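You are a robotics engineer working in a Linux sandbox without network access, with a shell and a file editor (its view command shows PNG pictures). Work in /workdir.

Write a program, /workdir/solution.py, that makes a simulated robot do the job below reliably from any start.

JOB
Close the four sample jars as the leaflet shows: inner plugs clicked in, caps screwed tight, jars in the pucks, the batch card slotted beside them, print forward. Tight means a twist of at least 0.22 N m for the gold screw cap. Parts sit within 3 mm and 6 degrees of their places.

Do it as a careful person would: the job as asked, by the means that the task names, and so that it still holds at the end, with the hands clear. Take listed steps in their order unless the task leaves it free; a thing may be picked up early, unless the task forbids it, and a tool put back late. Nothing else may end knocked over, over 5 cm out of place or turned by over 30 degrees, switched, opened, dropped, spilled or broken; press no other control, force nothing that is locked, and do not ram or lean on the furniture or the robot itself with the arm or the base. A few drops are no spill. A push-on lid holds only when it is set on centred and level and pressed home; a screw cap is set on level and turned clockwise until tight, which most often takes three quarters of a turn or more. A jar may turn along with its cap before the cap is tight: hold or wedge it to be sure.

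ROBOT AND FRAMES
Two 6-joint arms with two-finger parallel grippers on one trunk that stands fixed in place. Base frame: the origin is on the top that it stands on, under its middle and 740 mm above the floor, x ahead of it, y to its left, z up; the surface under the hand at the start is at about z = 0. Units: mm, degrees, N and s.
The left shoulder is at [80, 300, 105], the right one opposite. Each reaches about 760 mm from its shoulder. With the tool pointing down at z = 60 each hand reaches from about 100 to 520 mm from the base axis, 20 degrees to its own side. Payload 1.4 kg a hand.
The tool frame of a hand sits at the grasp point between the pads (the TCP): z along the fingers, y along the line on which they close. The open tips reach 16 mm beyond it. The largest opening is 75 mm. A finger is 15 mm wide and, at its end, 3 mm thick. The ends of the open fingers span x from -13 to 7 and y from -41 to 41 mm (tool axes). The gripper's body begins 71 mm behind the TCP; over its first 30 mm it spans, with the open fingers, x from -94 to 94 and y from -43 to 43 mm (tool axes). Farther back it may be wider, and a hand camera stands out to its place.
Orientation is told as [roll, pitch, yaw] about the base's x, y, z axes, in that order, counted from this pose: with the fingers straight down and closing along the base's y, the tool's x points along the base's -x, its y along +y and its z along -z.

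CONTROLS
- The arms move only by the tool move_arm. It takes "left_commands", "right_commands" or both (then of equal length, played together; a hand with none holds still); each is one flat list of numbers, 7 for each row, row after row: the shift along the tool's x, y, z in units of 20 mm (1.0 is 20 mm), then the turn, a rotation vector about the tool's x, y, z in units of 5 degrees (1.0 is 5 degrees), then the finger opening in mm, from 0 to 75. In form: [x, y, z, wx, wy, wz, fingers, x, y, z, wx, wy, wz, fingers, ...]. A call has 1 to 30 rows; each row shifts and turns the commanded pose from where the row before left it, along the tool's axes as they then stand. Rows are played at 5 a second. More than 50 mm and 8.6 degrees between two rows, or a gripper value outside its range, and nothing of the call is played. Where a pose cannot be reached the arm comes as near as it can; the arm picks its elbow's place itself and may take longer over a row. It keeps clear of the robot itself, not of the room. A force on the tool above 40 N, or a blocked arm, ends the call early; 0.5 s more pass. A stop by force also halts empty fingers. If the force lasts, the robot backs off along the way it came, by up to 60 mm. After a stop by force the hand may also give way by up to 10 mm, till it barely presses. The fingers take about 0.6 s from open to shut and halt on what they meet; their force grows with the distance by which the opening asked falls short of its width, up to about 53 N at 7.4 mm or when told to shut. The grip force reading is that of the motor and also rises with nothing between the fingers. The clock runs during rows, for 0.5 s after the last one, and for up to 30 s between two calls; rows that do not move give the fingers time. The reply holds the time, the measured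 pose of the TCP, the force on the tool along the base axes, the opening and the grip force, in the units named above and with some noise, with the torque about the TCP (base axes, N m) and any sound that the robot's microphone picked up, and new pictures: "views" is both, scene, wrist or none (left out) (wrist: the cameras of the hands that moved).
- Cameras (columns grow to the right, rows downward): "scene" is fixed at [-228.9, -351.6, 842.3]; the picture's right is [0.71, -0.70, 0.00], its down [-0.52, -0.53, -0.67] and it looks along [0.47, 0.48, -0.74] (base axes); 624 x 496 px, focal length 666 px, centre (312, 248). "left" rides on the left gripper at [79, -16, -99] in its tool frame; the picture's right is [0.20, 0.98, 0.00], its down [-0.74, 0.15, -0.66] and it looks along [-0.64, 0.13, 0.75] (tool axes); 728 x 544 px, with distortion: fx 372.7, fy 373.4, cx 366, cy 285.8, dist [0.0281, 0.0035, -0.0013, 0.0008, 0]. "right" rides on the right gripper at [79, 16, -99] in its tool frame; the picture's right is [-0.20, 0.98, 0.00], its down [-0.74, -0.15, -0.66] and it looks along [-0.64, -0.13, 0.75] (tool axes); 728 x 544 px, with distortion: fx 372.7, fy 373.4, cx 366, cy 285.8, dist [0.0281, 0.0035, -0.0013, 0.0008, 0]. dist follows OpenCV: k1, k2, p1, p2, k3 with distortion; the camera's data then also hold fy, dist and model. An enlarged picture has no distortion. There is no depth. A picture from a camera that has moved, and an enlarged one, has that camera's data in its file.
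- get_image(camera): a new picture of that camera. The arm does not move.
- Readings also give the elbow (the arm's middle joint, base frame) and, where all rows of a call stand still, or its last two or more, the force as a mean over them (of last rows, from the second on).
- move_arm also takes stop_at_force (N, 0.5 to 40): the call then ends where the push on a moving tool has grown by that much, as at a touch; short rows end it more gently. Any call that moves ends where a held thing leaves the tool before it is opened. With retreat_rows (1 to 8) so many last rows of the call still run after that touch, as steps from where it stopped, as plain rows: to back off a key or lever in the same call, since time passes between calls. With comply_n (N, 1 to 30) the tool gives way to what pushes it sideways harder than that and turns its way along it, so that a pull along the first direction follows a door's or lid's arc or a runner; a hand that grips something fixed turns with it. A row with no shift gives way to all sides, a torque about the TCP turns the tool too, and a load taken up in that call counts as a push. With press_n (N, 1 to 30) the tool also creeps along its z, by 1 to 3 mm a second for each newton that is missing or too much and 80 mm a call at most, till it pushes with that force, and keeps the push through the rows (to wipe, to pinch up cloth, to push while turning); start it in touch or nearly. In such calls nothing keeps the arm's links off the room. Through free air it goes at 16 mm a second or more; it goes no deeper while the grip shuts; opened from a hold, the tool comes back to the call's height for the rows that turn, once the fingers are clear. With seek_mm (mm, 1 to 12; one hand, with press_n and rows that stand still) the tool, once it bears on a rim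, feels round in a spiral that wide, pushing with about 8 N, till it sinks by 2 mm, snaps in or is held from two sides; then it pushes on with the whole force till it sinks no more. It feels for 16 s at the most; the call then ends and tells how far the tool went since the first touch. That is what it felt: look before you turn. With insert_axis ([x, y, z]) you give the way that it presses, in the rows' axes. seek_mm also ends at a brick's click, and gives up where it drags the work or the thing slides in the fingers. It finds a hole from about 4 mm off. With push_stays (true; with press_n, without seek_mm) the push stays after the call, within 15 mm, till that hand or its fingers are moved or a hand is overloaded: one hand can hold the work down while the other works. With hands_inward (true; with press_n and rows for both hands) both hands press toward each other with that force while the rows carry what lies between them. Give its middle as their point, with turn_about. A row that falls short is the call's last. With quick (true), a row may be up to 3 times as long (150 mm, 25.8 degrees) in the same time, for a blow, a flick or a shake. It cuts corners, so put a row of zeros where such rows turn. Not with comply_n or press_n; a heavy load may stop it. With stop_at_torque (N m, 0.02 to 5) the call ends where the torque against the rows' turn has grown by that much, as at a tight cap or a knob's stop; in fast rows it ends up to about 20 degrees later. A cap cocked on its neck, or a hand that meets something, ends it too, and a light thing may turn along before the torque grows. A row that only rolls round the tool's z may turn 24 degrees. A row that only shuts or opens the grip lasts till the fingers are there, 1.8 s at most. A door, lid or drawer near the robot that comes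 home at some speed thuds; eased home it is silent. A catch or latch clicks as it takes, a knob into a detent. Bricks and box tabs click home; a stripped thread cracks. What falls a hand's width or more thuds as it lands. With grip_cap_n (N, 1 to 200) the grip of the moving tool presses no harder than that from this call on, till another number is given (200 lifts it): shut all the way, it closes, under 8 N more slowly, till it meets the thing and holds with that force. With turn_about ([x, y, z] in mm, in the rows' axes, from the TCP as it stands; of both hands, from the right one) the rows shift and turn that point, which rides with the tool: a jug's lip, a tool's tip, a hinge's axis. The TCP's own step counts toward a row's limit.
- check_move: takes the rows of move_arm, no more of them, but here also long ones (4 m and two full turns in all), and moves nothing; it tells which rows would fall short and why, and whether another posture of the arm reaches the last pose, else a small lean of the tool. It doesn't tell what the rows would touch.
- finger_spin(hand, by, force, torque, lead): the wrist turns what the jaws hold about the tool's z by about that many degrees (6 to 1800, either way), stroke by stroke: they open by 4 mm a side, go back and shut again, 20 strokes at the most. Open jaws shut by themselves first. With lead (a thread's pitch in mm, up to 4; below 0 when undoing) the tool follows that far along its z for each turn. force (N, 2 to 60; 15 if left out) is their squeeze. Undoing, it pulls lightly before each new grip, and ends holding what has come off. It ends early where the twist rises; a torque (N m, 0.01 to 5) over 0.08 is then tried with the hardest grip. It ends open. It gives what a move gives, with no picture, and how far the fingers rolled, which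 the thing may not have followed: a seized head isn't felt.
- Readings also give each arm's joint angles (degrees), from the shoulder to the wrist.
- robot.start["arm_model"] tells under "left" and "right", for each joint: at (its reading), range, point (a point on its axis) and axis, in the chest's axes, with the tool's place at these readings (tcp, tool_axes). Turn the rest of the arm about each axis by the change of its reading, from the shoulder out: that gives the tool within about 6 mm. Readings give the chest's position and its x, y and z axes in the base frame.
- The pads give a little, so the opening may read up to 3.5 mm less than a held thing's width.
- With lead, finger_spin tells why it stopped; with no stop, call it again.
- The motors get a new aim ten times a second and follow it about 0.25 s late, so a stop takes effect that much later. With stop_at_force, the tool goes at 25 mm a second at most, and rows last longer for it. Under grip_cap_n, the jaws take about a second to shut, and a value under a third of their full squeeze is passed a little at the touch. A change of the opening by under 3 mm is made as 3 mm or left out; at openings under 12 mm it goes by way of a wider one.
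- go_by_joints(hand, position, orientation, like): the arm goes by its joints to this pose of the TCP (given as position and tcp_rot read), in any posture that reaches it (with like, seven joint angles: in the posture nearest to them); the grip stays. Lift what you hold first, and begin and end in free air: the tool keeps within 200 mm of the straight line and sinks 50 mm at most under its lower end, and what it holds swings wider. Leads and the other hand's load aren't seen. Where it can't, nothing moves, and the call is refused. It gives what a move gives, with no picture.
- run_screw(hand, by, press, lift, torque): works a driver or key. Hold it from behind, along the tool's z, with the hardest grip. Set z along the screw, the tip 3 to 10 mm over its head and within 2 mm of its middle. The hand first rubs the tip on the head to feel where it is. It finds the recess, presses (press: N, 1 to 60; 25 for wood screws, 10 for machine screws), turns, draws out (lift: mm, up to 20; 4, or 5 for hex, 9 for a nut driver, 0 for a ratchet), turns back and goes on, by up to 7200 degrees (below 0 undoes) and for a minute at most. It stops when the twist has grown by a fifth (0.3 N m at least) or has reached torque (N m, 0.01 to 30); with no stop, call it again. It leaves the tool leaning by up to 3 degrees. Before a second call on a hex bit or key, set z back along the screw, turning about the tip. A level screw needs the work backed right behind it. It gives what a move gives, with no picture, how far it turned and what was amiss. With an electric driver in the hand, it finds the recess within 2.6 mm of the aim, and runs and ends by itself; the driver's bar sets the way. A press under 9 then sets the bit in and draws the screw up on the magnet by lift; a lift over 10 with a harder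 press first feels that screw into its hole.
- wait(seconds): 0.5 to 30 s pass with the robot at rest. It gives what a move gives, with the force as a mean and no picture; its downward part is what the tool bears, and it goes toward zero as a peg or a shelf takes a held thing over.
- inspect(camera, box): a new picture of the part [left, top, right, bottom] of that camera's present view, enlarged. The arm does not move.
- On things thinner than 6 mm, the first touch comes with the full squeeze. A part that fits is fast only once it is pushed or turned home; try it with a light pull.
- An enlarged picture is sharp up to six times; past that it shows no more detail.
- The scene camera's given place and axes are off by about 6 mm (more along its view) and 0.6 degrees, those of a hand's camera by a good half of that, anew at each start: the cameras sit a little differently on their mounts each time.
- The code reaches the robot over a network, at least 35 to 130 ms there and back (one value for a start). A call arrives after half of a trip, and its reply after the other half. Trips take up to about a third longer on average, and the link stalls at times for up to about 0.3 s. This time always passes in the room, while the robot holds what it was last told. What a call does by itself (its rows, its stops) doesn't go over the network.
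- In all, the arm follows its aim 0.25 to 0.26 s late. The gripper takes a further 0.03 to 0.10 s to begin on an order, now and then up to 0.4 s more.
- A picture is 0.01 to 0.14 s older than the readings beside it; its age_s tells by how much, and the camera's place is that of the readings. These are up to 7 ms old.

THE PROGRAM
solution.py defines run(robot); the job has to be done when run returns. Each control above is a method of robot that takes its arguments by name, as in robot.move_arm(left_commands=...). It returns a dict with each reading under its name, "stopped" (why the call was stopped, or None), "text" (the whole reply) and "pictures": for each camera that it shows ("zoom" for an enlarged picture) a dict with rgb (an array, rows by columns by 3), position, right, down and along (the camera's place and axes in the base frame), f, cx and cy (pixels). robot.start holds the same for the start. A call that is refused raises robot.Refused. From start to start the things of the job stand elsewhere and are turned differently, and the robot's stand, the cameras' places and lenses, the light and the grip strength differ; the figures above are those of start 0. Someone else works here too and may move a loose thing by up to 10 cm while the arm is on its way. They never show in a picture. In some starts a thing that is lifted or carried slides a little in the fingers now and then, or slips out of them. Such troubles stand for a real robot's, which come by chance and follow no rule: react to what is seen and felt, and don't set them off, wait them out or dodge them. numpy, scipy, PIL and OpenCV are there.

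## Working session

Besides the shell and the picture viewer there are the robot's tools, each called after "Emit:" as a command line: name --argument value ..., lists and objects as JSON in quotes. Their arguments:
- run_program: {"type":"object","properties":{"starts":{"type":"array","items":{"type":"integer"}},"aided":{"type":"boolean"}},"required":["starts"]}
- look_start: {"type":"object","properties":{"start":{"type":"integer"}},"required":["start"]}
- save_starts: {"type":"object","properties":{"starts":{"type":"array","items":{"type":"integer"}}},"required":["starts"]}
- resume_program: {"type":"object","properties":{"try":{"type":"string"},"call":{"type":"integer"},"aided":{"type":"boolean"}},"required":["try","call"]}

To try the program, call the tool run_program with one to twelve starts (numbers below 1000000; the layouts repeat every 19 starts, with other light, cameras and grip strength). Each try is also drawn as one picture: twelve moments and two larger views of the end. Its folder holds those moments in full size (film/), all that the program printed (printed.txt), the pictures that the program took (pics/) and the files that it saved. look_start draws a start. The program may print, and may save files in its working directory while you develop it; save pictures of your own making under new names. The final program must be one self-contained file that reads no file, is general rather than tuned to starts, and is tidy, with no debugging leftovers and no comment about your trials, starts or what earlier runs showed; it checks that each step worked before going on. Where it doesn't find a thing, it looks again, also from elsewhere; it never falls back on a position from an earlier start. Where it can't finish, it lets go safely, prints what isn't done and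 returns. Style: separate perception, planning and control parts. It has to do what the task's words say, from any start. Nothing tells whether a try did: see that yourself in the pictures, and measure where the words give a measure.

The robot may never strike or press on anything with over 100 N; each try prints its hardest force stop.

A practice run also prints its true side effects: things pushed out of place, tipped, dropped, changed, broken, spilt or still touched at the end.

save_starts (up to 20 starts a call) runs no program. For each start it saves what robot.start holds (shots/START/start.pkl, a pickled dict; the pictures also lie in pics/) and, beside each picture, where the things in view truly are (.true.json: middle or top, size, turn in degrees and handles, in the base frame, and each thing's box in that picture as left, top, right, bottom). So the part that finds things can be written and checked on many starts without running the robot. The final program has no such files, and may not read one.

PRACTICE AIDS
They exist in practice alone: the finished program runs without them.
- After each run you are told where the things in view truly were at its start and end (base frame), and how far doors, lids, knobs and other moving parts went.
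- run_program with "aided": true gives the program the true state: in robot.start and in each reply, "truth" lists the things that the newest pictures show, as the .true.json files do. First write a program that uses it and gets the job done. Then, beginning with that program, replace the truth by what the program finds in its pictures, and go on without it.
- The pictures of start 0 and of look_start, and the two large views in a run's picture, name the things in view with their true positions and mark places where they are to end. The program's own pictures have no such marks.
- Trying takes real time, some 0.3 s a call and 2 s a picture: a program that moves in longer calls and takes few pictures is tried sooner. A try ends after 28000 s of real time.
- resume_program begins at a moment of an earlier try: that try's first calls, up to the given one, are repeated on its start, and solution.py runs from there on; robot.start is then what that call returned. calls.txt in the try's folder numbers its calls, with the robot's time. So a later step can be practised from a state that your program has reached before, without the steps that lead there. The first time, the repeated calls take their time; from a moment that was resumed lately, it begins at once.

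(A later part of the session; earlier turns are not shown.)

```bash
cd /workdir; cat src/10_geometry.py src/20_vision.py
```

```text
import contextlib
import copy
import itertools
import math
from dataclasses import dataclass, field

import cv2
import numpy as np
from scipy.ndimage import gaussian_filter1d, map_coordinates, maximum_filter
from scipy.spatial.transform import Rotation

# =============================================================================
# Geometry (mm and degrees; a pose is a 4 x 4 matrix, a twist is shift + turn)
# =============================================================================

UP = np.array([0.0, 0.0, 1.0])
FINGERS_DOWN = np.diag([-1.0, 1.0, -1.0])


def turn(vector):
    """Rotation matrix of a rotation vector."""
    return cv2.Rodrigues(np.radians(np.asarray(vector, float)))[0]


def turn_vector(matrix):
    return np.degrees(Rotation.from_matrix(matrix).as_rotvec())


def pose(position=(0, 0, 0), rotation=None):
    result = np.eye(4)
    result[:3, 3] = position
    if rotation is not None:
        result[:3, :3] = rotation
    return result


def inverse(a):
    return pose(-a[:3, :3].T @ a[:3, 3], a[:3, :3].T)


def apply(a, points):
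    return np.asarray(points, float) @ a[:3, :3].T + a[:3, 3]


def shifted(a, shift):
    return pose(a[:3, 3] + shift, a[:3, :3])


def raised(a, height):
    return shifted(a, height * UP)


def twist_pose(twist):
    return pose(twist[:3], turn(twist[3:]))


def twist_between(a, b):
    """The twist, in the axes of pose a, that leads to pose b."""
    step = inverse(a) @ b
    return np.r_[step[:3, 3], turn_vector(step[:3, :3])]


def distance_and_angle(a, b):
    twist = twist_between(a, b)
    return np.linalg.norm(twist[:3]), np.linalg.norm(twist[3:])


def twist_transfer(a):
    """Matrix that rewrites a small twist of frame a as one of its parent frame."""
    rotation = a[:3, :3]
    result = np.zeros((6, 6))
    result[:3, :3] = result[3:, 3:] = rotation
    result[:3, 3:] = np.radians(np.cross(a[:3, 3], rotation.T).T)
    return result


def turned_about(a, point, vector):
    """Pose a, turned about a point; the point and the rotation vector are in the parent frame."""
    rotation = turn(vector)
    return pose(point + rotation @ (a[:3, 3] - point), rotation @ a[:3, :3])


def hand_rotation(heading, lean):
    """Fingers down, hand turned to a heading, fingertips swung forward by the lean."""
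    return turn([0, 0, heading]) @ turn([0, -lean, 0]) @ FINGERS_DOWN


def bearing(vector):
    return math.degrees(math.atan2(vector[1], vector[0]))


def direction(angle):
    return np.array([math.cos(math.radians(angle)), math.sin(math.radians(angle)), 0.0])


def wrapped(angle):
    return (angle + 180.0) % 360.0 - 180.0


def tilt_of(a):
    return math.degrees(math.acos(np.clip(a[2, 2], -1, 1)))


def levelled(a, height):
    """Pose a set upright, with its origin at a height."""
    return pose([a[0, 3], a[1, 3], height], turn([0, 0, bearing(a[:3, 0])]))


def with_axis(position, axis):
    """A pose whose z points along an axis."""
    tilt = math.degrees(math.acos(np.clip(axis[2], -1, 1)))
    return pose(position, turn([0, 0, bearing(axis)]) @ turn([0, tilt, 0]))


def gap(a, b):
    """Horizontal distance between two points."""
    return math.hypot(a[0] - b[0], a[1] - b[1])


def distances_to_segment(points, first, last):
    share = np.clip((points - first) @ (last - first) / ((last - first) @ (last - first)), 0, 1)
    return np.linalg.norm(points - first - share[:, None] * (last - first), axis=1)


def spread(*deviations):
    """Covariance with these standard deviations."""
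    return np.diag(np.square(np.array(deviations, float)))


class Kinematics:
    """Forward and inverse kinematics of one arm, from the robot's own description."""

    JOINTS = [0, 1, 3, 4, 5, 6]

    def __init__(self, start, side):
        model = start["arm_model"][side]
        chest = pose(start["chest position"], np.array(start["chest axes"]).T)
        self.zero = np.array(model["at"])[self.JOINTS]
        self.limits = np.array(model["range"])[self.JOINTS]
        self.points = apply(chest, np.array(model["point"])[self.JOINTS])
        axes = np.array(model["axis"])[self.JOINTS] @ chest[:3, :3].T
        self.axes = axes / np.linalg.norm(axes, axis=1)[:, None]
        tool_axes = Rotation.from_matrix(np.array(model["tool_axes"]).T).as_matrix()
        self.tool = chest @ pose(model["tcp"], tool_axes)
        self.base = self.points[0] * [1, 1, 0]
        self._measure_links()

    def _measure_links(self):
        """Link geometry in a reference posture: arm pointing ahead, wrist not swung aside."""
        self.reference = self.zero.copy()
        self.reference[0] -= (bearing(self.axes[1]) - 90.0) / self.axes[0, 2]
        self.reference[4] = self.limits[4].mean()
        tool, points, axes = self.chain(self.reference)
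        centre = points[5] + axes[5] * ((points[4] - points[5]) @ axes[5])
        self.wrist_in_tool = apply(inverse(tool), centre)
        self.wrist_axes = np.array([axes[4], axes[1], np.cross(axes[4], axes[1])]).T
        self.roll_sign = np.sign(axes[5] @ self.wrist_axes[:, 2])
        self.reference_rotation = tool[:3, :3]
        plane = [complex(p[2], p[0] - self.base[0]) for p in (*points[1:4], centre)]
        self.shoulder, self.links = plane[0], np.diff(plane)

    def chain(self, angles):
        """The tool's pose, and a point on and the direction of each joint's axis."""
        moved, points, axes = np.eye(4), [], []
        for point, axis, change in zip(self.points, self.axes, angles - self.zero):
            points.append(apply(moved, point))
            axes.append(moved[:3, :3] @ axis)
            moved = moved @ turned_about(np.eye(4), point, axis * change)
        return moved @ self.tool, np.array(points), np.array(axes)

    def solve(self, tool, zero_errors=0.0):
        """Joint angles for a tool pose (elbow up), and how many degrees they keep from their limits."""
        centre = apply(tool, self.wrist_in_tool) - self.base
        swing = bearing(centre)
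        wrist = self.wrist_axes.T @ turn([0, 0, -swing]) @ tool[:3, :3] @ self.reference_rotation.T @ self.wrist_axes
        pitch = math.atan2(wrist[0, 2], wrist[2, 2])
        aside = math.asin(np.clip(-wrist[1, 2], -1, 1))
        roll = math.atan2(wrist[1, 0], wrist[1, 1])
        reach = complex(centre[2], math.hypot(centre[0], centre[1])) - self.shoulder - self.links[2] * np.exp(1j * pitch)
        upper, fore = abs(self.links[0]), abs(self.links[1])
        cosine = (abs(reach) ** 2 - upper ** 2 - fore ** 2) / (2 * upper * fore)
        bend = math.acos(np.clip(cosine, -1, 1))
        upper_angle = np.angle(reach) - math.atan2(fore * math.sin(bend), upper + fore * math.cos(bend))
        first = upper_angle - np.angle(self.links[0])
        second = upper_angle + bend - np.angle(self.links[1])
        changes = np.degrees([0, first, second - first, pitch - second, aside, roll * self.roll_sign])
        changes[0] = swing * self.axes[0, 2]
        angles = wrapped(self.reference + changes - zero_errors)
        margin = min((angles - self.limits[:, 0]).min(), (self.limits[:, 1] - angles).min(), math.degrees(bend) - 18.0)
        return angles, margin if abs(cosine) <= 1 else -90.0


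# =============================================================================
# Perception: pictures, outlines, and fitting one to the other
# =============================================================================

class View:
    """One picture with its lens and the pose that its camera is believed to have."""

    def __init__(self, picture):
        self.rgb = picture["rgb"]
        self.image = cv2.GaussianBlur(self.rgb.astype(np.float32), (0, 0), 0.7)
        self.size = np.array(self.rgb.shape[1::-1])
        self.focal = np.array([picture["f"], picture.get("fy", picture["f"])], float)
        self.centre = np.array([picture["cx"], picture["cy"]]) - 0.5
        self.distortion = np.array(picture.get("dist", [0] * 5), float)
        axes = np.array([picture["right"], picture["down"], picture["along"]]).T
        self.told_pose = pose(picture["position"], Rotation.from_matrix(axes).as_matrix())
        self.pose = self.told_pose
        self.hidden = np.zeros(self.rgb.shape[:2], bool)

    def pixels(self, local):
        """Pixels of points given in the camera's frame; points behind it land far outside."""
        depth = np.maximum(local[..., 2], 1.0)
        x, y = np.clip(local[..., 0] / depth, -3, 3), np.clip(local[..., 1] / depth, -3, 3)
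        k1, k2, p1, p2 = self.distortion[:4]
        r2 = x * x + y * y
        gain = 1 + k1 * r2 + k2 * r2 * r2
        bent = np.stack([x * gain + 2 * p1 * x * y + p2 * (r2 + 2 * x * x),
                         y * gain + p1 * (r2 + 2 * y * y) + 2 * p2 * x * y], -1)
        return np.where(local[..., 2:] > 1.0, bent * self.focal + self.centre, -1e4)

    def straightened(self, pixels):
        """Pixels as a lens without distortion would show them."""
        lens = np.array([[self.focal[0], 0, self.centre[0]], [0, self.focal[1], self.centre[1]], [0, 0, 1]])
        return cv2.undistortPoints(pixels.astype(np.float32), lens, self.distortion, P=lens)[:, 0]

    def project(self, points):
        return self.pixels(apply(inverse(self.pose), points))

    def shows(self, pixels, border=2):
        """Which pixels lie in the picture and are not hidden by the camera's own hand."""
        inside = ((pixels >= border) & (pixels < self.size - 1 - border)).all(-1)
        index = np.clip(pixels, 0, self.size - 1).astype(int)
        return inside & ~self.hidden[index[..., 1], index[..., 0]]

    def sample(self, pixels):
        flat = pixels.reshape(-1, 2)[:, ::-1].T
        planes = [map_coordinates(self.image[..., c], flat, order=1, mode="nearest") for c in range(3)]
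        return np.stack(planes, -1).reshape(pixels.shape[:-1] + (3,))

    def colours(self, points):
        """Colours at those of the points that the picture shows."""
        pixels = self.project(points)
        return self.sample(pixels[self.shows(pixels)])


@dataclass
class Outline:
    """Points on a thing's visible edges.

    `across` points over the edge, along the surface; `step` is +1 where it gets
    brighter that way, -1 where it gets darker and 0 where either may happen.
    """
    points: np.ndarray
    along: np.ndarray
    across: np.ndarray
    step: np.ndarray

    @classmethod
    def joined(cls, parts):
        return cls(*(np.concatenate([getattr(p, name) for p in parts]) for name in cls.__annotations__))

    @classmethod
    def circle(cls, centre, radius, step=0, count=72):
        angles = (np.arange(count) + 0.5) * 2 * np.pi / count
        outward = np.c_[np.cos(angles), np.sin(angles), np.zeros(count)]
        return cls(np.add(centre, radius * outward), np.cross(UP, outward), outward, np.full(count, step))

    @classmethod
    def line(cls, first, last, across, step=0, spacing=2.5):
        span = np.subtract(last, first)
        count = max(2, round(np.linalg.norm(span) / spacing))
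        points = first + np.linspace(0, 1, count)[:, None] * span
        along = np.tile(span / np.linalg.norm(span), (count, 1))
        return cls(points, along, np.tile(np.asarray(across, float), (count, 1)), np.full(count, step))

    def where(self, keep):
        return Outline(self.points[keep], self.along[keep], self.across[keep], self.step[keep])

    def facing(self, eye, low, high=1.0):
        """The points whose `across` is turned toward the eye by a cosine between low and high."""
        toward = (eye - self.points) * [1, 1, 0]
        cosine = (toward * self.across).sum(1) / np.maximum(np.linalg.norm(toward, axis=1), 1e-6)
        return self.where((cosine >= low) & (cosine <= high))

    def clear_of(self, eye, cylinders):
        """The points that no upright cylinder (x, y, radius, bottom, top) hides from the eye."""
        keep = np.ones(len(self.points), bool)
        ray = eye - self.points
        flat = np.maximum((ray[:, :2] ** 2).sum(1), 1e-6)
        for x, y, radius, bottom, top in cylinders:
            enter, leave = np.sort([np.clip((z - self.points[:, 2]) / ray[:, 2], 0, 1) for z in (bottom, top)], 0)
            offset = np.array([x, y]) - self.points[:, :2]
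            nearest = np.clip((offset * ray[:, :2]).sum(1) / flat, enter, leave)
            keep &= (np.linalg.norm(offset - nearest[:, None] * ray[:, :2], axis=1) > radius) | (leave <= enter)
        return self.where(keep)


@dataclass
class Fit:
    """A thing's pose in the camera's frame, and how well the picture bears it out."""
    in_camera: np.ndarray
    information: np.ndarray
    support: float
    count: int

    def good(self, support, count):
        return self.support >= support and self.count >= count


class EdgeFitter:
    """Moves an outline until it lies on the edges of a picture."""

    WEAKEST_EDGE = 1.5      # grey levels per pixel
    EDGE_NOISE = 0.35       # pixels
    INDEPENDENT_POINTS = 60

    def __init__(self, view, outline_for):
        """`outline_for(eye)` gives the outline as seen from a point in the thing's own frame."""
        self.view, self.outline_for = view, outline_for

    def _visible(self, in_camera):
        outline = self.outline_for(inverse(in_camera)[:3, 3])
        outline = outline.where(self.view.shows(self.view.pixels(apply(in_camera, outline.points)), border=4))
        at, ahead, beyond = [self.view.pixels(apply(in_camera, outline.points + 0.1 * offset))
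                             for offset in (0.0, outline.along, outline.across)]
        normal = (ahead - at)[:, ::-1] * [1, -1]
        normal /= np.maximum(np.linalg.norm(normal, axis=1), 1e-9)[:, None]
        normal *= np.where(((beyond - at) * normal).sum(1) < 0, -1, 1)[:, None]
        return outline, at, normal

    def _edge_strength(self, outline, at, normal, offsets):
        profile = self.view.sample(at[:, None] + normal[:, None] * offsets[None, :, None])
        spacing = offsets[1] - offsets[0]
        slope = gaussian_filter1d(profile, 0.5 / spacing, axis=1, order=1, mode="nearest") / spacing
        either_way = np.sqrt((slope ** 2).mean(2))
        return np.where(outline.step[:, None] == 0, either_way, slope.mean(2) * outline.step[:, None])

    def _jacobian(self, in_camera, points, normal):
        local = apply(in_camera, points)
        scaled = normal * self.view.focal / local[:, 2:]
        pull = np.c_[scaled, -(scaled * local[:, :2]).sum(1) / local[:, 2]] @ in_camera[:3, :3]
        return np.c_[pull, np.radians(np.cross(points, pull))]

    def search(self, guess, spans, stride):
        """The best of a grid of shifts of the guess, up to `spans` along the thing's axes."""
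        outline, at, normal = self._visible(guess)
        if len(at) < 10:
            return guess
        grid = [np.arange(-(span // stride), span // stride + 1) * stride for span in spans]
        shifts = np.stack(np.meshgrid(*grid), -1).reshape(-1, 3)
        moves = self._jacobian(guess, outline.points, normal)[:, :3] @ shifts.T
        reach = math.ceil(min(np.abs(moves).max(), 60.0)) + 2
        strength = self._edge_strength(outline, at, normal, np.arange(-reach, reach + 0.1, 0.5))
        strength = gaussian_filter1d(strength / (np.abs(strength) + 6.0), 1.5, axis=1)
        index = np.clip(np.round((moves + reach) * 2).astype(int), 0, strength.shape[1] - 1)
        return guess @ pose(shifts[np.take_along_axis(strength, index, 1).sum(0).argmax()])

    def refine(self, guess, covariance, first=None, reaches=(5.0, 4.0, 3.0, 2.0, 2.0, 1.5)):
        """Robust least squares on the edges near the outline; `covariance` is that of the guess."""
        current = guess if first is None else first
        prior = np.linalg.inv(covariance)
        for reach in reaches:
            outline, at, normal = self._visible(current)
            if len(at) < 10:
                return Fit(guess, np.zeros((6, 6)), 0.0, 0)
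            offsets = np.arange(-reach - 0.75, reach + 0.8, 0.25)
            strength = self._edge_strength(outline, at, normal, offsets)
            peak = (strength[:, 1:-1] >= strength[:, :-2]) & (strength[:, 1:-1] > strength[:, 2:])
            merit = np.where(peak, strength[:, 1:-1], 0.0) * np.exp(-0.5 * (offsets[1:-1] / reach) ** 2)
            found = merit.max(1) > self.WEAKEST_EDGE
            miss = offsets[1:-1][merit.argmax(1)]
            jacobian = self._jacobian(current, outline.points, normal)
            worth = found * min(1.0, self.INDEPENDENT_POINTS / max(found.sum(), 1)) / self.EDGE_NOISE ** 2
            back, change = twist_between(current, guess), np.zeros(6)
            for _ in range(4):
                weight = worth / (1 + ((miss - jacobian @ change) / (0.3 * reach)) ** 2)
                information = jacobian.T @ (jacobian * weight[:, None])
                change = np.linalg.solve(information + prior, jacobian.T @ (weight * miss) + prior @ back)
            current = current @ twist_pose(change)
        close = found & (np.abs(miss - jacobian @ change) < 0.8)
        return Fit(current, information, close.mean(), int(close.sum()))


def find_ellipses(view, usual_brightness):
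    """(middle, matrix that maps it onto the unit circle) of each ellipse along whose better half an edge runs."""
    image = cv2.GaussianBlur(view.image * (110.0 / usual_brightness), (0, 0), 0.6)
    slopes = [cv2.Sobel(image, cv2.CV_32F, *order).astype(np.int16) for order in ((1, 0), (0, 1))]
    edges = cv2.Canny(*slopes, 14, 28, L2gradient=True) * ~view.hidden
    found = {}
    for curve in cv2.findContours(edges, cv2.RETR_LIST, cv2.CHAIN_APPROX_NONE)[0]:
        curve = view.straightened(curve) if len(curve) > 70 else ()
        for length in (70, 105, 160, 240, 360):
            for first in range(0, len(curve) - length + 1, length // 4):
                arc = curve[first:first + length]
                middle, (width, height), angle = cv2.fitEllipse(arc)
                if 20.0 < width <= height < 300.0 and width > 0.3 * height:
                    to_circle = np.diag([2 / width, 2 / height]) @ turn([0, 0, -angle])[:2, :2]
                    round_arc = ((arc - middle) @ to_circle.T) @ [1, 1j]
                    if np.std(np.abs(round_arc)) * width < 1.0 and np.ptp(np.unwrap(np.angle(round_arc))) > 3.0:
                        found[tuple(np.round(np.r_[middle, width, height] / 6.0))] = middle, to_circle
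    return list(found.values())


def circles_behind(view, middle, to_circle):
    """The two (middle, normal toward the camera) of a circle of radius 1 that shows as an ellipse."""
    from_ray = np.r_[np.c_[to_circle * view.focal, to_circle @ (view.centre - middle)], [[0, 0, 1]]]
    (low, between, high), axes = np.linalg.eigh(from_ray.T @ np.diag([1, 1, -1]) @ from_ray)
    ahead = axes[:, 0] * np.sign(axes[2, 0]) * math.sqrt((between - low) / (high - low))
    aside = axes[:, 2] * math.sqrt((high - between) / (high - low))
    return [((high * ahead + low * side) / math.sqrt(-high * low), -ahead - side) for side in (aside, -aside)]
```

```bash
cd /workdir; cat src/30_parts.py
```

```text
# ----------------------------------------------------------------- the parts
# A part's frame has its origin in the middle of its underside, z up.

JAR_RADIUS, JAR_HEIGHT = 27.0, 41.0
PLUG_RADIUS, PLUG_HEIGHT, PLUG_FLOOR = 22.3, 7.0, 1.2
CAP_RADIUS, CAP_HEIGHT = 28.0, 21.0
BOARD_HEIGHT, PEDESTAL_HEIGHT = 8.5, 20.0
CARD_WIDTH, CARD_HEIGHT, CARD_FOOT = 60.0, 70.0, 12.0
STAND_HEIGHT = 28.0

# The rack's frame: on the table under the middle of the four pucks, x away from its front.
PUCK_PITCH, PUCK_TOP, PUCK_FLOOR = 84.0, 41.0, 30.0
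PUCKS = [np.array([0.0, (1.5 - k) * PUCK_PITCH, 0.0]) for k in range(4)]
SLOT, SLOT_TOP, SLOT_HALF = np.array([0.0, -212.0, 0.0]), 27.5, (7.5, 36.0)
PLATE_TOP, RACK_HALF_WIDTH, RACK_ENDS = 5.6, 45.5, (-271.5, 200.0)
STACK_TOP = 80.0

FINGER_TIP = 16.0


def jar_outline(eye):
    """The glass hardly shows, so this is the outline of the cream in it."""
    if eye[2] < 0:
        return Outline.joined([Outline.circle([0, 0, 6.7], 20.1), Outline.circle([0, 0, 9.4], 22.3).facing(eye, 0.2),
                               Outline.circle([0, 0, 23.4], 22.35).facing(eye, 0.35)])
    top = Outline.circle([0, 0, 31.2], 19.0)
    shoulder = Outline.circle([0, 0, 23.4], 22.35).clear_of(eye, [(0, 0, 19.5, 24, 31.2)])
    return Outline.joined([top, shoulder, Outline.circle([0, 0, 9.4], 22.3, -1).facing(eye, 0.35)])


def plug_outline(eye):
    if eye[2] < 0:
        flange = Outline.circle([0, 0, 6.2], PLUG_RADIUS)
        return Outline.joined([Outline.circle([0, 0, 0], 17.7), flange.clear_of(eye, [(0, 0, 18.2, 0, 6)])])
    return Outline.joined([Outline.circle([0, 0, PLUG_HEIGHT], PLUG_RADIUS).facing(eye, -1, -0.1),
                           Outline.circle([0, 0, 5.7], PLUG_RADIUS).facing(eye, 0.1),
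                           Outline.circle([0, 0, PLUG_HEIGHT], 17.4, 1, 56),
                           Outline.circle([0, 0, PLUG_HEIGHT], 4.2, -1, 16)])


def cap_outline(eye):
    if eye[2] < 0:
        return Outline.joined([Outline.circle([0, 0, 0], 23.7), Outline.circle([0, 0, 0], 27.4).facing(eye, -1, 0.0),
                               Outline.circle([0, 0, 20.3], 27.5).facing(eye, 0.35)])
    return Outline.joined([Outline.circle([0, 0, CAP_HEIGHT], 24.3),
                           Outline.circle([0, 0, 20.3], 27.3).facing(eye, -1, 0.0),
                           Outline.circle([0, 0, 16.0], 27.45).facing(eye, 0.35)])


def held_cap_outline(eye):
    """Against a light background the rim shows poorly, so the edges of the gold are taken too."""
    return Outline.joined([cap_outline(eye), Outline.circle([0, 0, 16.9], 24.05).facing(eye, -1, -0.3),
                           Outline.circle([0, 0, 0], 27.3).facing(eye, 0.5)])


def card_outline(eye, lowest=24.0):
    """Top and side edges of the card's face (x is its normal), down to a height."""
    toward, half = (1.0 if eye[0] > 0 else -1.0), CARD_WIDTH / 2
    edges = [Outline.line([-toward, -half + 1, CARD_HEIGHT], [-toward, half - 1, CARD_HEIGHT], UP, spacing=1.5)]
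    for side in (-1, 1):
        face = -toward if eye[1] * side > half else toward
        edges.append(Outline.line([face, side * half, lowest], [face, side * half, CARD_HEIGHT - 1], [0, side, 0], spacing=1.5))
    return Outline.joined(edges)


def held_card_outline(eye):
    toward, half = (1.0 if eye[0] > 0 else -1.0), CARD_WIDTH / 2
    return Outline.joined([card_outline(eye, 0.0),
                           Outline.line([toward, -half + 1, 0], [toward, half - 1, 0], -UP, spacing=1.5)])


def rack_outline(eye, cylinders=()):
    edges = []
    for puck in PUCKS:
        edges += [Outline.circle(puck + PUCK_TOP * UP, 36.4), Outline.circle(puck + PUCK_TOP * UP, 29.55, count=48),
                  Outline.circle(puck + 39.0 * UP, 27.45)]
    for axis, side in ((0, -1), (0, 1), (1, -1)):
        outward, along = side * np.eye(3)[axis], np.eye(3)[1 - axis] * (SLOT_HALF[1 - axis] - 2)
        middle = SLOT + outward * SLOT_HALF[axis]
        middle[2] = PLATE_TOP if (eye - middle) @ outward > 0 else SLOT_TOP
        edges.append(Outline.line(middle - along, middle + along, outward, 1))
    across, end = RACK_HALF_WIDTH, RACK_ENDS[0]
    edges += [Outline.line([side * across, end + 3, PLATE_TOP], [side * across, end + 88, PLATE_TOP], [side, 0, 0], -1, 4.0)
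              for side in (-1, 1)]
    edges.append(Outline.line([3 - across, end, PLATE_TOP], [across - 3, end, PLATE_TOP], [0, -1, 0], -1, 4.0))
    return Outline.joined(edges).clear_of(eye, cylinders)


def fingers_outline(opening):
    """The fingers as their own hand's camera sees them, in the tool's frame."""
    edges = []
    for side in (-1, 1):
        def corner(x, thickness, z):
            return np.array([x, side * (opening / 2 + 0.55 + thickness), z])
        slope = [corner(-9.0, 0, 15), corner(-19.55, 0, 3), corner(-35.3, 0, -20)]
        back = [corner(4.65, 2.85, 14), corner(5.55, 6.85, -12.2), corner(6.35, 15.5, -35)]
        edges += [Outline.line(a, b, [-1, 0, 1], 1, 1.7) for a, b in zip(slope, slope[1:])]
        edges += [Outline.line(a, b, [0, side, 0], 1, 1.7) for a, b in zip(back, back[1:])]
        edges.append(Outline.line(corner(4.6, 0.4, FINGER_TIP), corner(4.6, 1.2, FINGER_TIP), UP, 1, 0.2))
    return Outline.joined(edges)


def hand_mask(view, tool_in_camera, opening):
    """The pixels that the hand covers in its own camera's picture, with a small margin."""
    sections = [(FINGER_TIP, 5, -8, 3.5), (-12, 6, -31, 7.5), (-42, 8, -52, 23), (-72, 8, -60, 30)]
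    solids = [[(x, y, z) for x in (-60, 12) for y in np.arange(-70, 71, 20) for z in (-62, -80)]]
    for side in (-1, 1):
        for pair in zip(sections, sections[1:]):
            solids.append([(x, side * (opening / 2 + y), z) for z, back, front, thickness in pair
                           for x, y in ((back, 0), (back, thickness), (front, 0))])
    mask = np.zeros(view.hidden.shape, np.uint8)
    for solid in solids:
        corners = view.pixels(apply(tool_in_camera, solid))
        cv2.fillConvexPoly(mask, cv2.convexHull(corners.round().astype(np.int32)), 1)
    return cv2.dilate(mask, np.ones((9, 9), np.uint8)) > 0


# ------------------------------------------------------------ finding things

WORK_AREA = (30.0, 680.0, -560.0, 760.0)
RACK_AREA = (240.0, 600.0, -420.0, 660.0)


def brightness(colours):
    return np.mean(colours, -1)


def warmth(colours):
    """How much redder than blue, on a log scale, so that a colour cast only shifts it."""
    return np.log((colours[..., 0] + 8.0) / (colours[..., 2] + 8.0))


class TopView:
    """A picture laid onto a level plane; rows run along x, columns along y."""

    def __init__(self, view, height, area, cell=1.5):
        self.cell = cell
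        self.points = np.stack(np.meshgrid(np.arange(area[0], area[1], cell), np.arange(area[2], area[3], cell),
                                           [height], indexing="ij"), -1)[:, :, 0]
        pixels = view.project(self.points).astype(np.float32)
        self.shown = view.shows(pixels)
        self.colour = cv2.GaussianBlur(cv2.remap(view.image, pixels, None, cv2.INTER_LINEAR), (0, 0), 0.6)

    def ring_response(self, rings):
        """How well each cell suits as the centre of these (radius, step) brightness edges."""
        grey = brightness(self.colour)
        slopes = np.stack([cv2.Sobel(grey, cv2.CV_32F, 0, 1), cv2.Sobel(grey, cv2.CV_32F, 1, 0)]) / 8
        slopes *= cv2.erode(self.shown.astype(np.uint8), np.ones((5, 5), np.uint8)) / (np.hypot(*slopes) + 3.0)
        half = int(max(radius for radius, _ in rings) / self.cell) + 4
        offsets = np.mgrid[-half:half + 1, -half:half + 1] * self.cell
        distance = np.hypot(*offsets) + 1e-6
        kernel = sum(step * np.exp(-0.5 * ((distance - radius) / 1.3) ** 2) for radius, step in rings)
        kernel /= np.abs(kernel).sum()
        return sum(cv2.filter2D(s, -1, kernel * o / distance, borderType=cv2.BORDER_CONSTANT)
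                   for s, o in zip(slopes, offsets))

    def peaks(self, response, least, most):
        found = np.argwhere((response == maximum_filter(response, round(20 / self.cell))) & (response > least))
        found = sorted(map(tuple, found), key=lambda cell: -response[cell])
        return [self.points[cell] for cell in found[:most]]


def ring_colours(view, part, radii, height):
    rings = [Outline.circle(height * UP, radius, count=32).points for radius in radii]
    return view.colours(apply(part, np.concatenate(rings)))


def eye_of(view, part):
    return apply(inverse(part), view.pose[:3, 3])


def looks_like_jar(view, part, table):
    from_above = eye_of(view, part)[2] > 0
    cream = ring_colours(view, part, (6, 11, 16), 31.5 if from_above else 6.7)
    if len(cream) < 30:
        return False
    light = brightness(cream)
    return ((0.1 if from_above else 0.16) < np.median(warmth(cream)) - warmth(table) < 0.6
            and np.median(light) > 1.15 * brightness(table) and np.percentile(light, 10) > 0.7 * np.median(light))


def looks_like_plug(view, part, table):
    from_above = eye_of(view, part)[2] > 0
    white = ring_colours(view, part, (19.8,), PLUG_HEIGHT) if from_above else ring_colours(view, part, (5, 14), 0.0)
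    return (len(white) >= 10 and -0.2 < np.median(warmth(white)) - warmth(table) < (0.4 if from_above else 0.2)
            and np.percentile(brightness(white), 20) > 1.15 * brightness(table))


def looks_like_cap(view, part, table):
    """A cap is gold but for a white ring round its top."""
    def is_gold(colours):
        return len(colours) >= 15 and np.median(warmth(colours)) - warmth(table) > 0.45
    eye = eye_of(view, part)
    if eye[2] < 0:
        return is_gold(ring_colours(view, part, (25.6,), 0.0))
    wall = Outline.circle([0, 0, 0], CAP_RADIUS).facing(eye, 0.4).points
    side = view.colours(apply(part, np.concatenate([wall + z * UP for z in (5, 8, 11)])))
    return ((is_gold(ring_colours(view, part, (10, 16, 21), 18.0)) or is_gold(side))
            and not is_gold(ring_colours(view, part, (25.8,), CAP_HEIGHT)))


@dataclass(frozen=True)
class Kind:
    """What is known of a kind of part. Heights over the table are those of its underside."""
    name: str
    count: int
    radius: float
    height: float
    stands_at: float        # where it is laid out
    seat: float             # where it ends up in the rack
    entry: float            # how far over its seat it may first touch
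    lowered_to: float       # the height over its seat that the hand aims at to set it down
    proud: float            # how far over its seat it may be then
    play: float             # and how far aside
    seen_within: tuple      # how far aside, how high and how tilted it may seem when seated
    grip_width: float
    grip_opening: float
    grip_force: float
    tips_at: float          # height of the fingertips over its underside
    outline: object
    held_outline: object
    least_support: float
    slides_by: tuple = (2, 2, 3, 4, 4, 0.01)    # in the fingers, as deviations of a twist
    looks_right: object = None
    rings: tuple = ()       # (radius, step) of the edges in its top face
    ring_height: float = 0.0
    faces: tuple = ()       # (radius, height, +1 if it shows from above and -1 if from below) of its clearest circles
    girth_at: float = 0.0   # the height at which it is widest
    falls_upright: float = 0.0  # the tilt from which it still comes to stand
    may_drop: float = 4.0
    first_turn: float = 0.0     # by which the hand that sets it in the rack turns it


JAR = Kind("jar", 4, JAR_RADIUS, JAR_HEIGHT, stands_at=0.0,
           seat=PUCK_FLOOR, entry=12.0, lowered_to=-3.5, proud=5.0, play=2.5, seen_within=(4.0, 6.0, 6.0),
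           grip_width=54.0, grip_opening=75.0, grip_force=30.0, tips_at=16.0,
           outline=jar_outline, held_outline=jar_outline, least_support=0.65, looks_right=looks_like_jar,
           rings=((19.3, -1),), ring_height=31.2,
           faces=((19.0, 31.2, 1), (20.1, 6.7, -1), (22.3, 9.4, -1)), girth_at=14.0, falls_upright=25.0)
PLUG = Kind("plug", 4, PLUG_RADIUS, PLUG_HEIGHT, stands_at=PEDESTAL_HEIGHT,
            seat=66.5, entry=4.5, lowered_to=1.0, proud=6.0, play=2.2, seen_within=(2.5, 2.8, 3.0),
            grip_width=44.6, grip_opening=60.0, grip_force=15.0, tips_at=2.9,
            outline=plug_outline, held_outline=plug_outline, least_support=0.8, looks_right=looks_like_plug,
            rings=((22.5, -1), (17.0, 0.6)), ring_height=PLUG_HEIGHT,
            faces=((22.3, 6.5, 1), (17.4, 7.0, 1), (22.3, 6.5, -1), (17.7, 0.0, -1)), girth_at=5.7,
            falls_upright=78.0, may_drop=36.0)
CAP = Kind("cap", 4, CAP_RADIUS, CAP_HEIGHT, stands_at=0.0,
           seat=57.5, entry=16.5, lowered_to=-1.5, proud=5.5, play=2.8, seen_within=(3.5, 6.0, 4.0),
           grip_width=56.0, grip_opening=72.0, grip_force=40.0, tips_at=5.0,
           outline=cap_outline, held_outline=held_cap_outline, least_support=0.6, looks_right=looks_like_cap,
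           rings=((28.0, -1), (24.0, 0.5)), ring_height=CAP_HEIGHT, first_turn=60.0,
           faces=((24.3, 21.0, 1), (27.5, 20.0, 1), (23.7, 0.0, -1), (27.4, 0.0, -1)), girth_at=10.5,
           falls_upright=35.0)
CARD = Kind("card", 1, 31.0, CARD_HEIGHT, stands_at=CARD_FOOT,
            seat=12.0, entry=15.5, lowered_to=-2.0, proud=4.0, play=3.5, seen_within=(3.0, 3.0, 6.0),
            grip_width=2.0, grip_opening=44.0, grip_force=25.0, tips_at=27.0,
            outline=card_outline, held_outline=held_card_outline, least_support=0.8,
            slides_by=(0.4, 2.5, 2.5, 4, 0.4, 0.4))
KINDS = (JAR, PLUG, CAP, CARD)


@dataclass(eq=False)
class Thing:
    """A loose part: its kind, where it stands, and how well it was seen there (0 to 1)."""
    kind: object
    pose: np.ndarray
    quality: float

    @property
    def position(self):
        return self.pose[:3, 3]

    @property
    def middle(self):
        return apply(self.pose, self.kind.height / 2 * UP)

    @property
    def stands(self):
        """Whether it stands upright, on the table or as it was laid out; else it has fallen."""
        return self.kind is CARD or (tilt_of(self.pose) < 0.1 and self.position[2] in (0.0, self.kind.stands_at))


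def as_standing(kind, part):
    """A measured pose, made exact if it is about that of a standing part."""
    heights = [height for height in (0.0, kind.stands_at) if abs(part[2, 3] - height) < 4.0 and tilt_of(part) < 4.5]
    return levelled(part, heights[0]) if heights else part


def table_colour(view):
    """The commonest colour of the work area, which is mostly bare table in front of the rack."""
    top = TopView(view, 0.0, WORK_AREA, 6.0)
    in_front = top.shown & (top.points[..., 0] < 370.0)
    colours = top.colour[in_front if in_front.sum() > 300 else top.shown]
    if len(colours) < 20:
        return np.median(view.image.reshape(-1, 3), 0)
    features = np.c_[np.log(brightness(colours) + 8) / 0.25, warmth(colours) / 0.06]
    some = features[::max(1, len(features) // 150)]
    near = np.linalg.norm(features[:, None] - some, axis=2) < 1
    return np.median(colours[near[:, near.sum(0).argmax()]], 0)


def distinct(things, apart=35.0):
    """Of things seen at one place, the best seen."""
    kept = []
    for thing in sorted(things, key=lambda t: -t.quality):
        if all(gap(thing.middle, other.middle) > apart for other in kept):
            kept.append(thing)
    return kept


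def sighting_quality(view, fit):
    """Near things seen steeply from above are the best known; 0 for those too far off to trust."""
    way = view.pose[:3, 3] - (view.pose @ fit.in_camera)[:3, 3]
    distance = np.linalg.norm(way)
    return fit.support * (1 - distance / 1500) if distance < 520 and way[2] > 0.5 * distance else 0.0


def area_around(point, half):
    return (max(WORK_AREA[0], point[0] - half), min(WORK_AREA[1], point[0] + half),
            max(WORK_AREA[2], point[1] - half), min(WORK_AREA[3], point[1] + half))


def find_round_parts(view, kind, area, height, most=16):
    """All upright parts of a kind that stand at a height in an area of the picture."""
    table, fitter, things = table_colour(view), EdgeFitter(view, kind.outline), []
    top = TopView(view, height + kind.ring_height, area)
    for point in top.peaks(top.ring_response(kind.rings), 0.17, most):
        guess = fitter.search(inverse(view.pose) @ pose([point[0], point[1], height]), (18, 18, 0), 1.5)
        fit = fitter.refine(guess, spread(3, 3, 1.0, 0.4, 0.4, 0.01), reaches=(4.0, 3.0, 2.0, 1.5))
        found = view.pose @ fit.in_camera
        if fit.good(kind.least_support, 45) and sighting_quality(view, fit) and kind.looks_right(view, found, table):
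            things.append(Thing(kind, levelled(found, height), sighting_quality(view, fit)))
    return distinct(things)


def rim_points(kind):
    """Points round the underside and the top of a part."""
    if kind is CARD:
        return np.array([[0.0, y, z] for y in range(-30, 31, 10) for z in (0.0, CARD_HEIGHT)])
    return np.concatenate([Outline.circle(z * UP, kind.radius, count=12).points for z in (0.0, kind.height)])


def lowest_point(kind, part):
    return apply(part, rim_points(kind))[:, 2].min()


def shows_a_face(view, part):
    """Whether a round part is seen enough from above or below for its pose to be told."""
    eye = eye_of(view, part)
    return abs(eye[2]) > 0.42 * np.linalg.norm(eye)


def find_fallen_parts(view, kind):
    """All round parts of a kind that turn one of their faces to the camera, however they lie."""
    table, fitter, things = table_colour(view), EdgeFitter(view, kind.outline), []
    circles = [circle for ellipse in find_ellipses(view, brightness(table)) for circle in circles_behind(view, *ellipse)]
    for (middle, normal), (radius, height, side) in itertools.product(circles, kind.faces):
        guess = with_axis(radius * middle, side * normal) @ pose(-height * UP)
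        part = view.pose @ guess
        if -25.0 < lowest_point(kind, part) < STACK_TOP + 25.0 and kind.looks_right(view, part, table):
            fit = fitter.refine(guess, spread(8, 8, 8, 8, 8, 0.01), reaches=(4.0, 3.0, 2.0, 2.0, 1.5))
            part = view.pose @ fit.in_camera
            if (fit.good(kind.least_support, 70) and sighting_quality(view, fit) and shows_a_face(view, part)
                    and -8.0 < lowest_point(kind, part) < STACK_TOP + 5.0 and kind.looks_right(view, part, table)):
                things.append(Thing(kind, as_standing(kind, part), sighting_quality(view, fit)))
    return distinct(things)


def rack_candidate(view, table):
    """The best place for four rings in a row with the black slot at their right end, and its score."""
    top = TopView(view, PUCK_TOP, RACK_AREA, 3.0)
    rings = top.ring_response(((37.0, -1), (28.0, 1)))
    black = top.shown & (brightness(TopView(view, SLOT_TOP - 6, RACK_AREA, 3.0).colour) < 0.45 * brightness(table))
    black = cv2.blur(black.astype(np.float32), (17, 3))
    candidates = []
    for yaw in np.arange(-30.0, 30.1, 1.5):
        def seen_from_middle(field_, place):
            dx, dy, _ = turn([0, 0, yaw]) @ place / top.cell
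            return cv2.warpAffine(field_, np.float32([[1, 0, -dy], [0, 1, -dx]]), field_.shape[::-1])
        score = sum(seen_from_middle(rings, puck) for puck in PUCKS) + 0.25 * seen_from_middle(black, SLOT)
        cell = np.unravel_index(score.argmax(), score.shape)
        candidates.append((score[cell], pose(top.points[cell] * [1, 1, 0], turn([0, 0, yaw]))))
    return max(candidates, key=lambda c: c[0])


def find_rack(view):
    """The rack in the picture of a camera whose tilt is known only to several degrees."""
    table, tilted, guesses = table_colour(view), copy.copy(view), []
    for tilt in itertools.product(np.arange(-7.5, 7.6, 2.5), repeat=2):
        if math.hypot(*tilt) < 8.0:
            tilted.pose = turned_about(view.pose, view.pose[:3, 3], [*tilt, 0])
            score, rack = rack_candidate(tilted, table)
            guesses.append((score, inverse(tilted.pose) @ rack))
    fitter = EdgeFitter(view, rack_outline)
    fits = [fitter.refine(guess, spread(8, 8, 15, 3, 3, 3), reaches=(7.0, 5.0, 5.0, 4.0, 3.0, 2.0, 2.0, 1.5))
            for _, guess in sorted(guesses, key=lambda g: -g[0])[:4]]
    best = max(fits, key=lambda fit: fit.count)
    tops = view.pixels(apply(best.in_camera, np.array(PUCKS) + PUCK_TOP * UP))
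    block = view.pixels(apply(best.in_camera, [SLOT + [4.5, y, SLOT_TOP - 4] for y in range(-24, 25, 6)]))
    block = view.sample(block[view.shows(block)])
    if len(block) >= 4:
        in_step = np.median(brightness(block)) < 0.6 * brightness(table)
    else:
        in_step = view.shows(tops, border=20).all()
    return best if in_step and best.good(0.72, 300) else None


def is_yellow(colours, table):
    """Which colours have far less blue than the grey table, but about as much green."""
    green = np.log((colours[..., 1] + 8.0) / (colours[..., 0] + 8.0) * (table[0] + 8.0) / (table[1] + 8.0))
    return (warmth(colours) - warmth(table) > 0.8) & (green > -0.45)


def find_card(view, area):
    """The card in its stand: the upright rectangle that best covers a yellow patch.

    Its x axis points from the face that bears the white bar code label to the plain one.
    """
    table = table_colour(view)
    yellow = is_yellow(view.image, table) & ~view.hidden
    black = brightness(view.image) < 0.5 * brightness(table)
    top = TopView(view, CARD_FOOT + 48, area, 2.0)
    pixels = np.clip(view.project(top.points), 0, view.size - 1).astype(int)
    patch = cv2.GaussianBlur((yellow[pixels[..., 1], pixels[..., 0]] & top.shown).astype(np.float32), (0, 0), 4.0)

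    def grid(ys, zs):
        return np.array([[0, y, z] for y in ys for z in zs], float)
    face = grid(np.linspace(-27.5, 27.5, 9), np.linspace(44, 67, 5))
    beside = np.r_[grid((-34, 34), np.linspace(26, 68, 7)), grid(np.linspace(-28, 28, 9), (76,))]
    stand = grid(np.linspace(-32, 32, 9), (0, 8))
    shifts = np.array([[x, y, 0] for x in range(-24, 25, 3) for y in range(-24, 25, 3)], float)

    def share(mask, points):
        pixels = view.project(points)
        shown = view.shows(pixels)
        index = np.clip(pixels, 0, view.size - 1).round().astype(int)
        return (mask[index[..., 1], index[..., 0]] & shown).sum(-1) / np.maximum(shown.sum(-1), 0.6 * shown.shape[-1])

    candidates = []
    for point in top.peaks(patch, 0.15, 10):
        places = shifts + [point[0], point[1], CARD_FOOT]
        for yaw in range(-90, 90, 6):
            at = [places[:, None] + points @ turn([0, 0, yaw]).T for points in (face, beside, stand)]
            score = share(yellow, at[0]) - share(yellow, at[1]) + share(black, at[2])
            candidates.append((score.max(), pose(places[score.argmax()], turn([0, 0, yaw]))))
    score, guess = max(candidates, key=lambda c: c[0], default=(0, None))
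    if score < 1.15:
        return []
    fitter = EdgeFitter(view, card_outline)
    fit = fitter.refine(inverse(view.pose) @ guess, spread(4, 4, 0.5, 0.3, 0.5, 8), reaches=(7.0, 5.0, 4.0, 3.0, 2.0, 1.5))
    if not fit.good(0.8, 60) or not sighting_quality(view, fit):
        return []
    found = levelled(view.pose @ fit.in_camera, CARD_FOOT)
    eye = apply(inverse(found), view.pose[:3, 3])
    if abs(eye[0]) < 0.25 * np.linalg.norm(eye):
        return []
    printed = share(~yellow & ~view.hidden, apply(found, grid(range(-16, 17, 2), (26, 28, 30)))) > 0.3
    if printed != (eye[0] < 0):
        found = found @ pose(rotation=turn([0, 0, 180]))
    return [Thing(CARD, found, sighting_quality(view, fit))]


def find_standing_parts(view, kind):
    area = area_around(view.pose[:3, 3], 450.0)
    if kind is CARD:
        return find_card(view, area)
    return [thing for height in {kind.stands_at, 0.0} for thing in find_round_parts(view, kind, area, height)]
```

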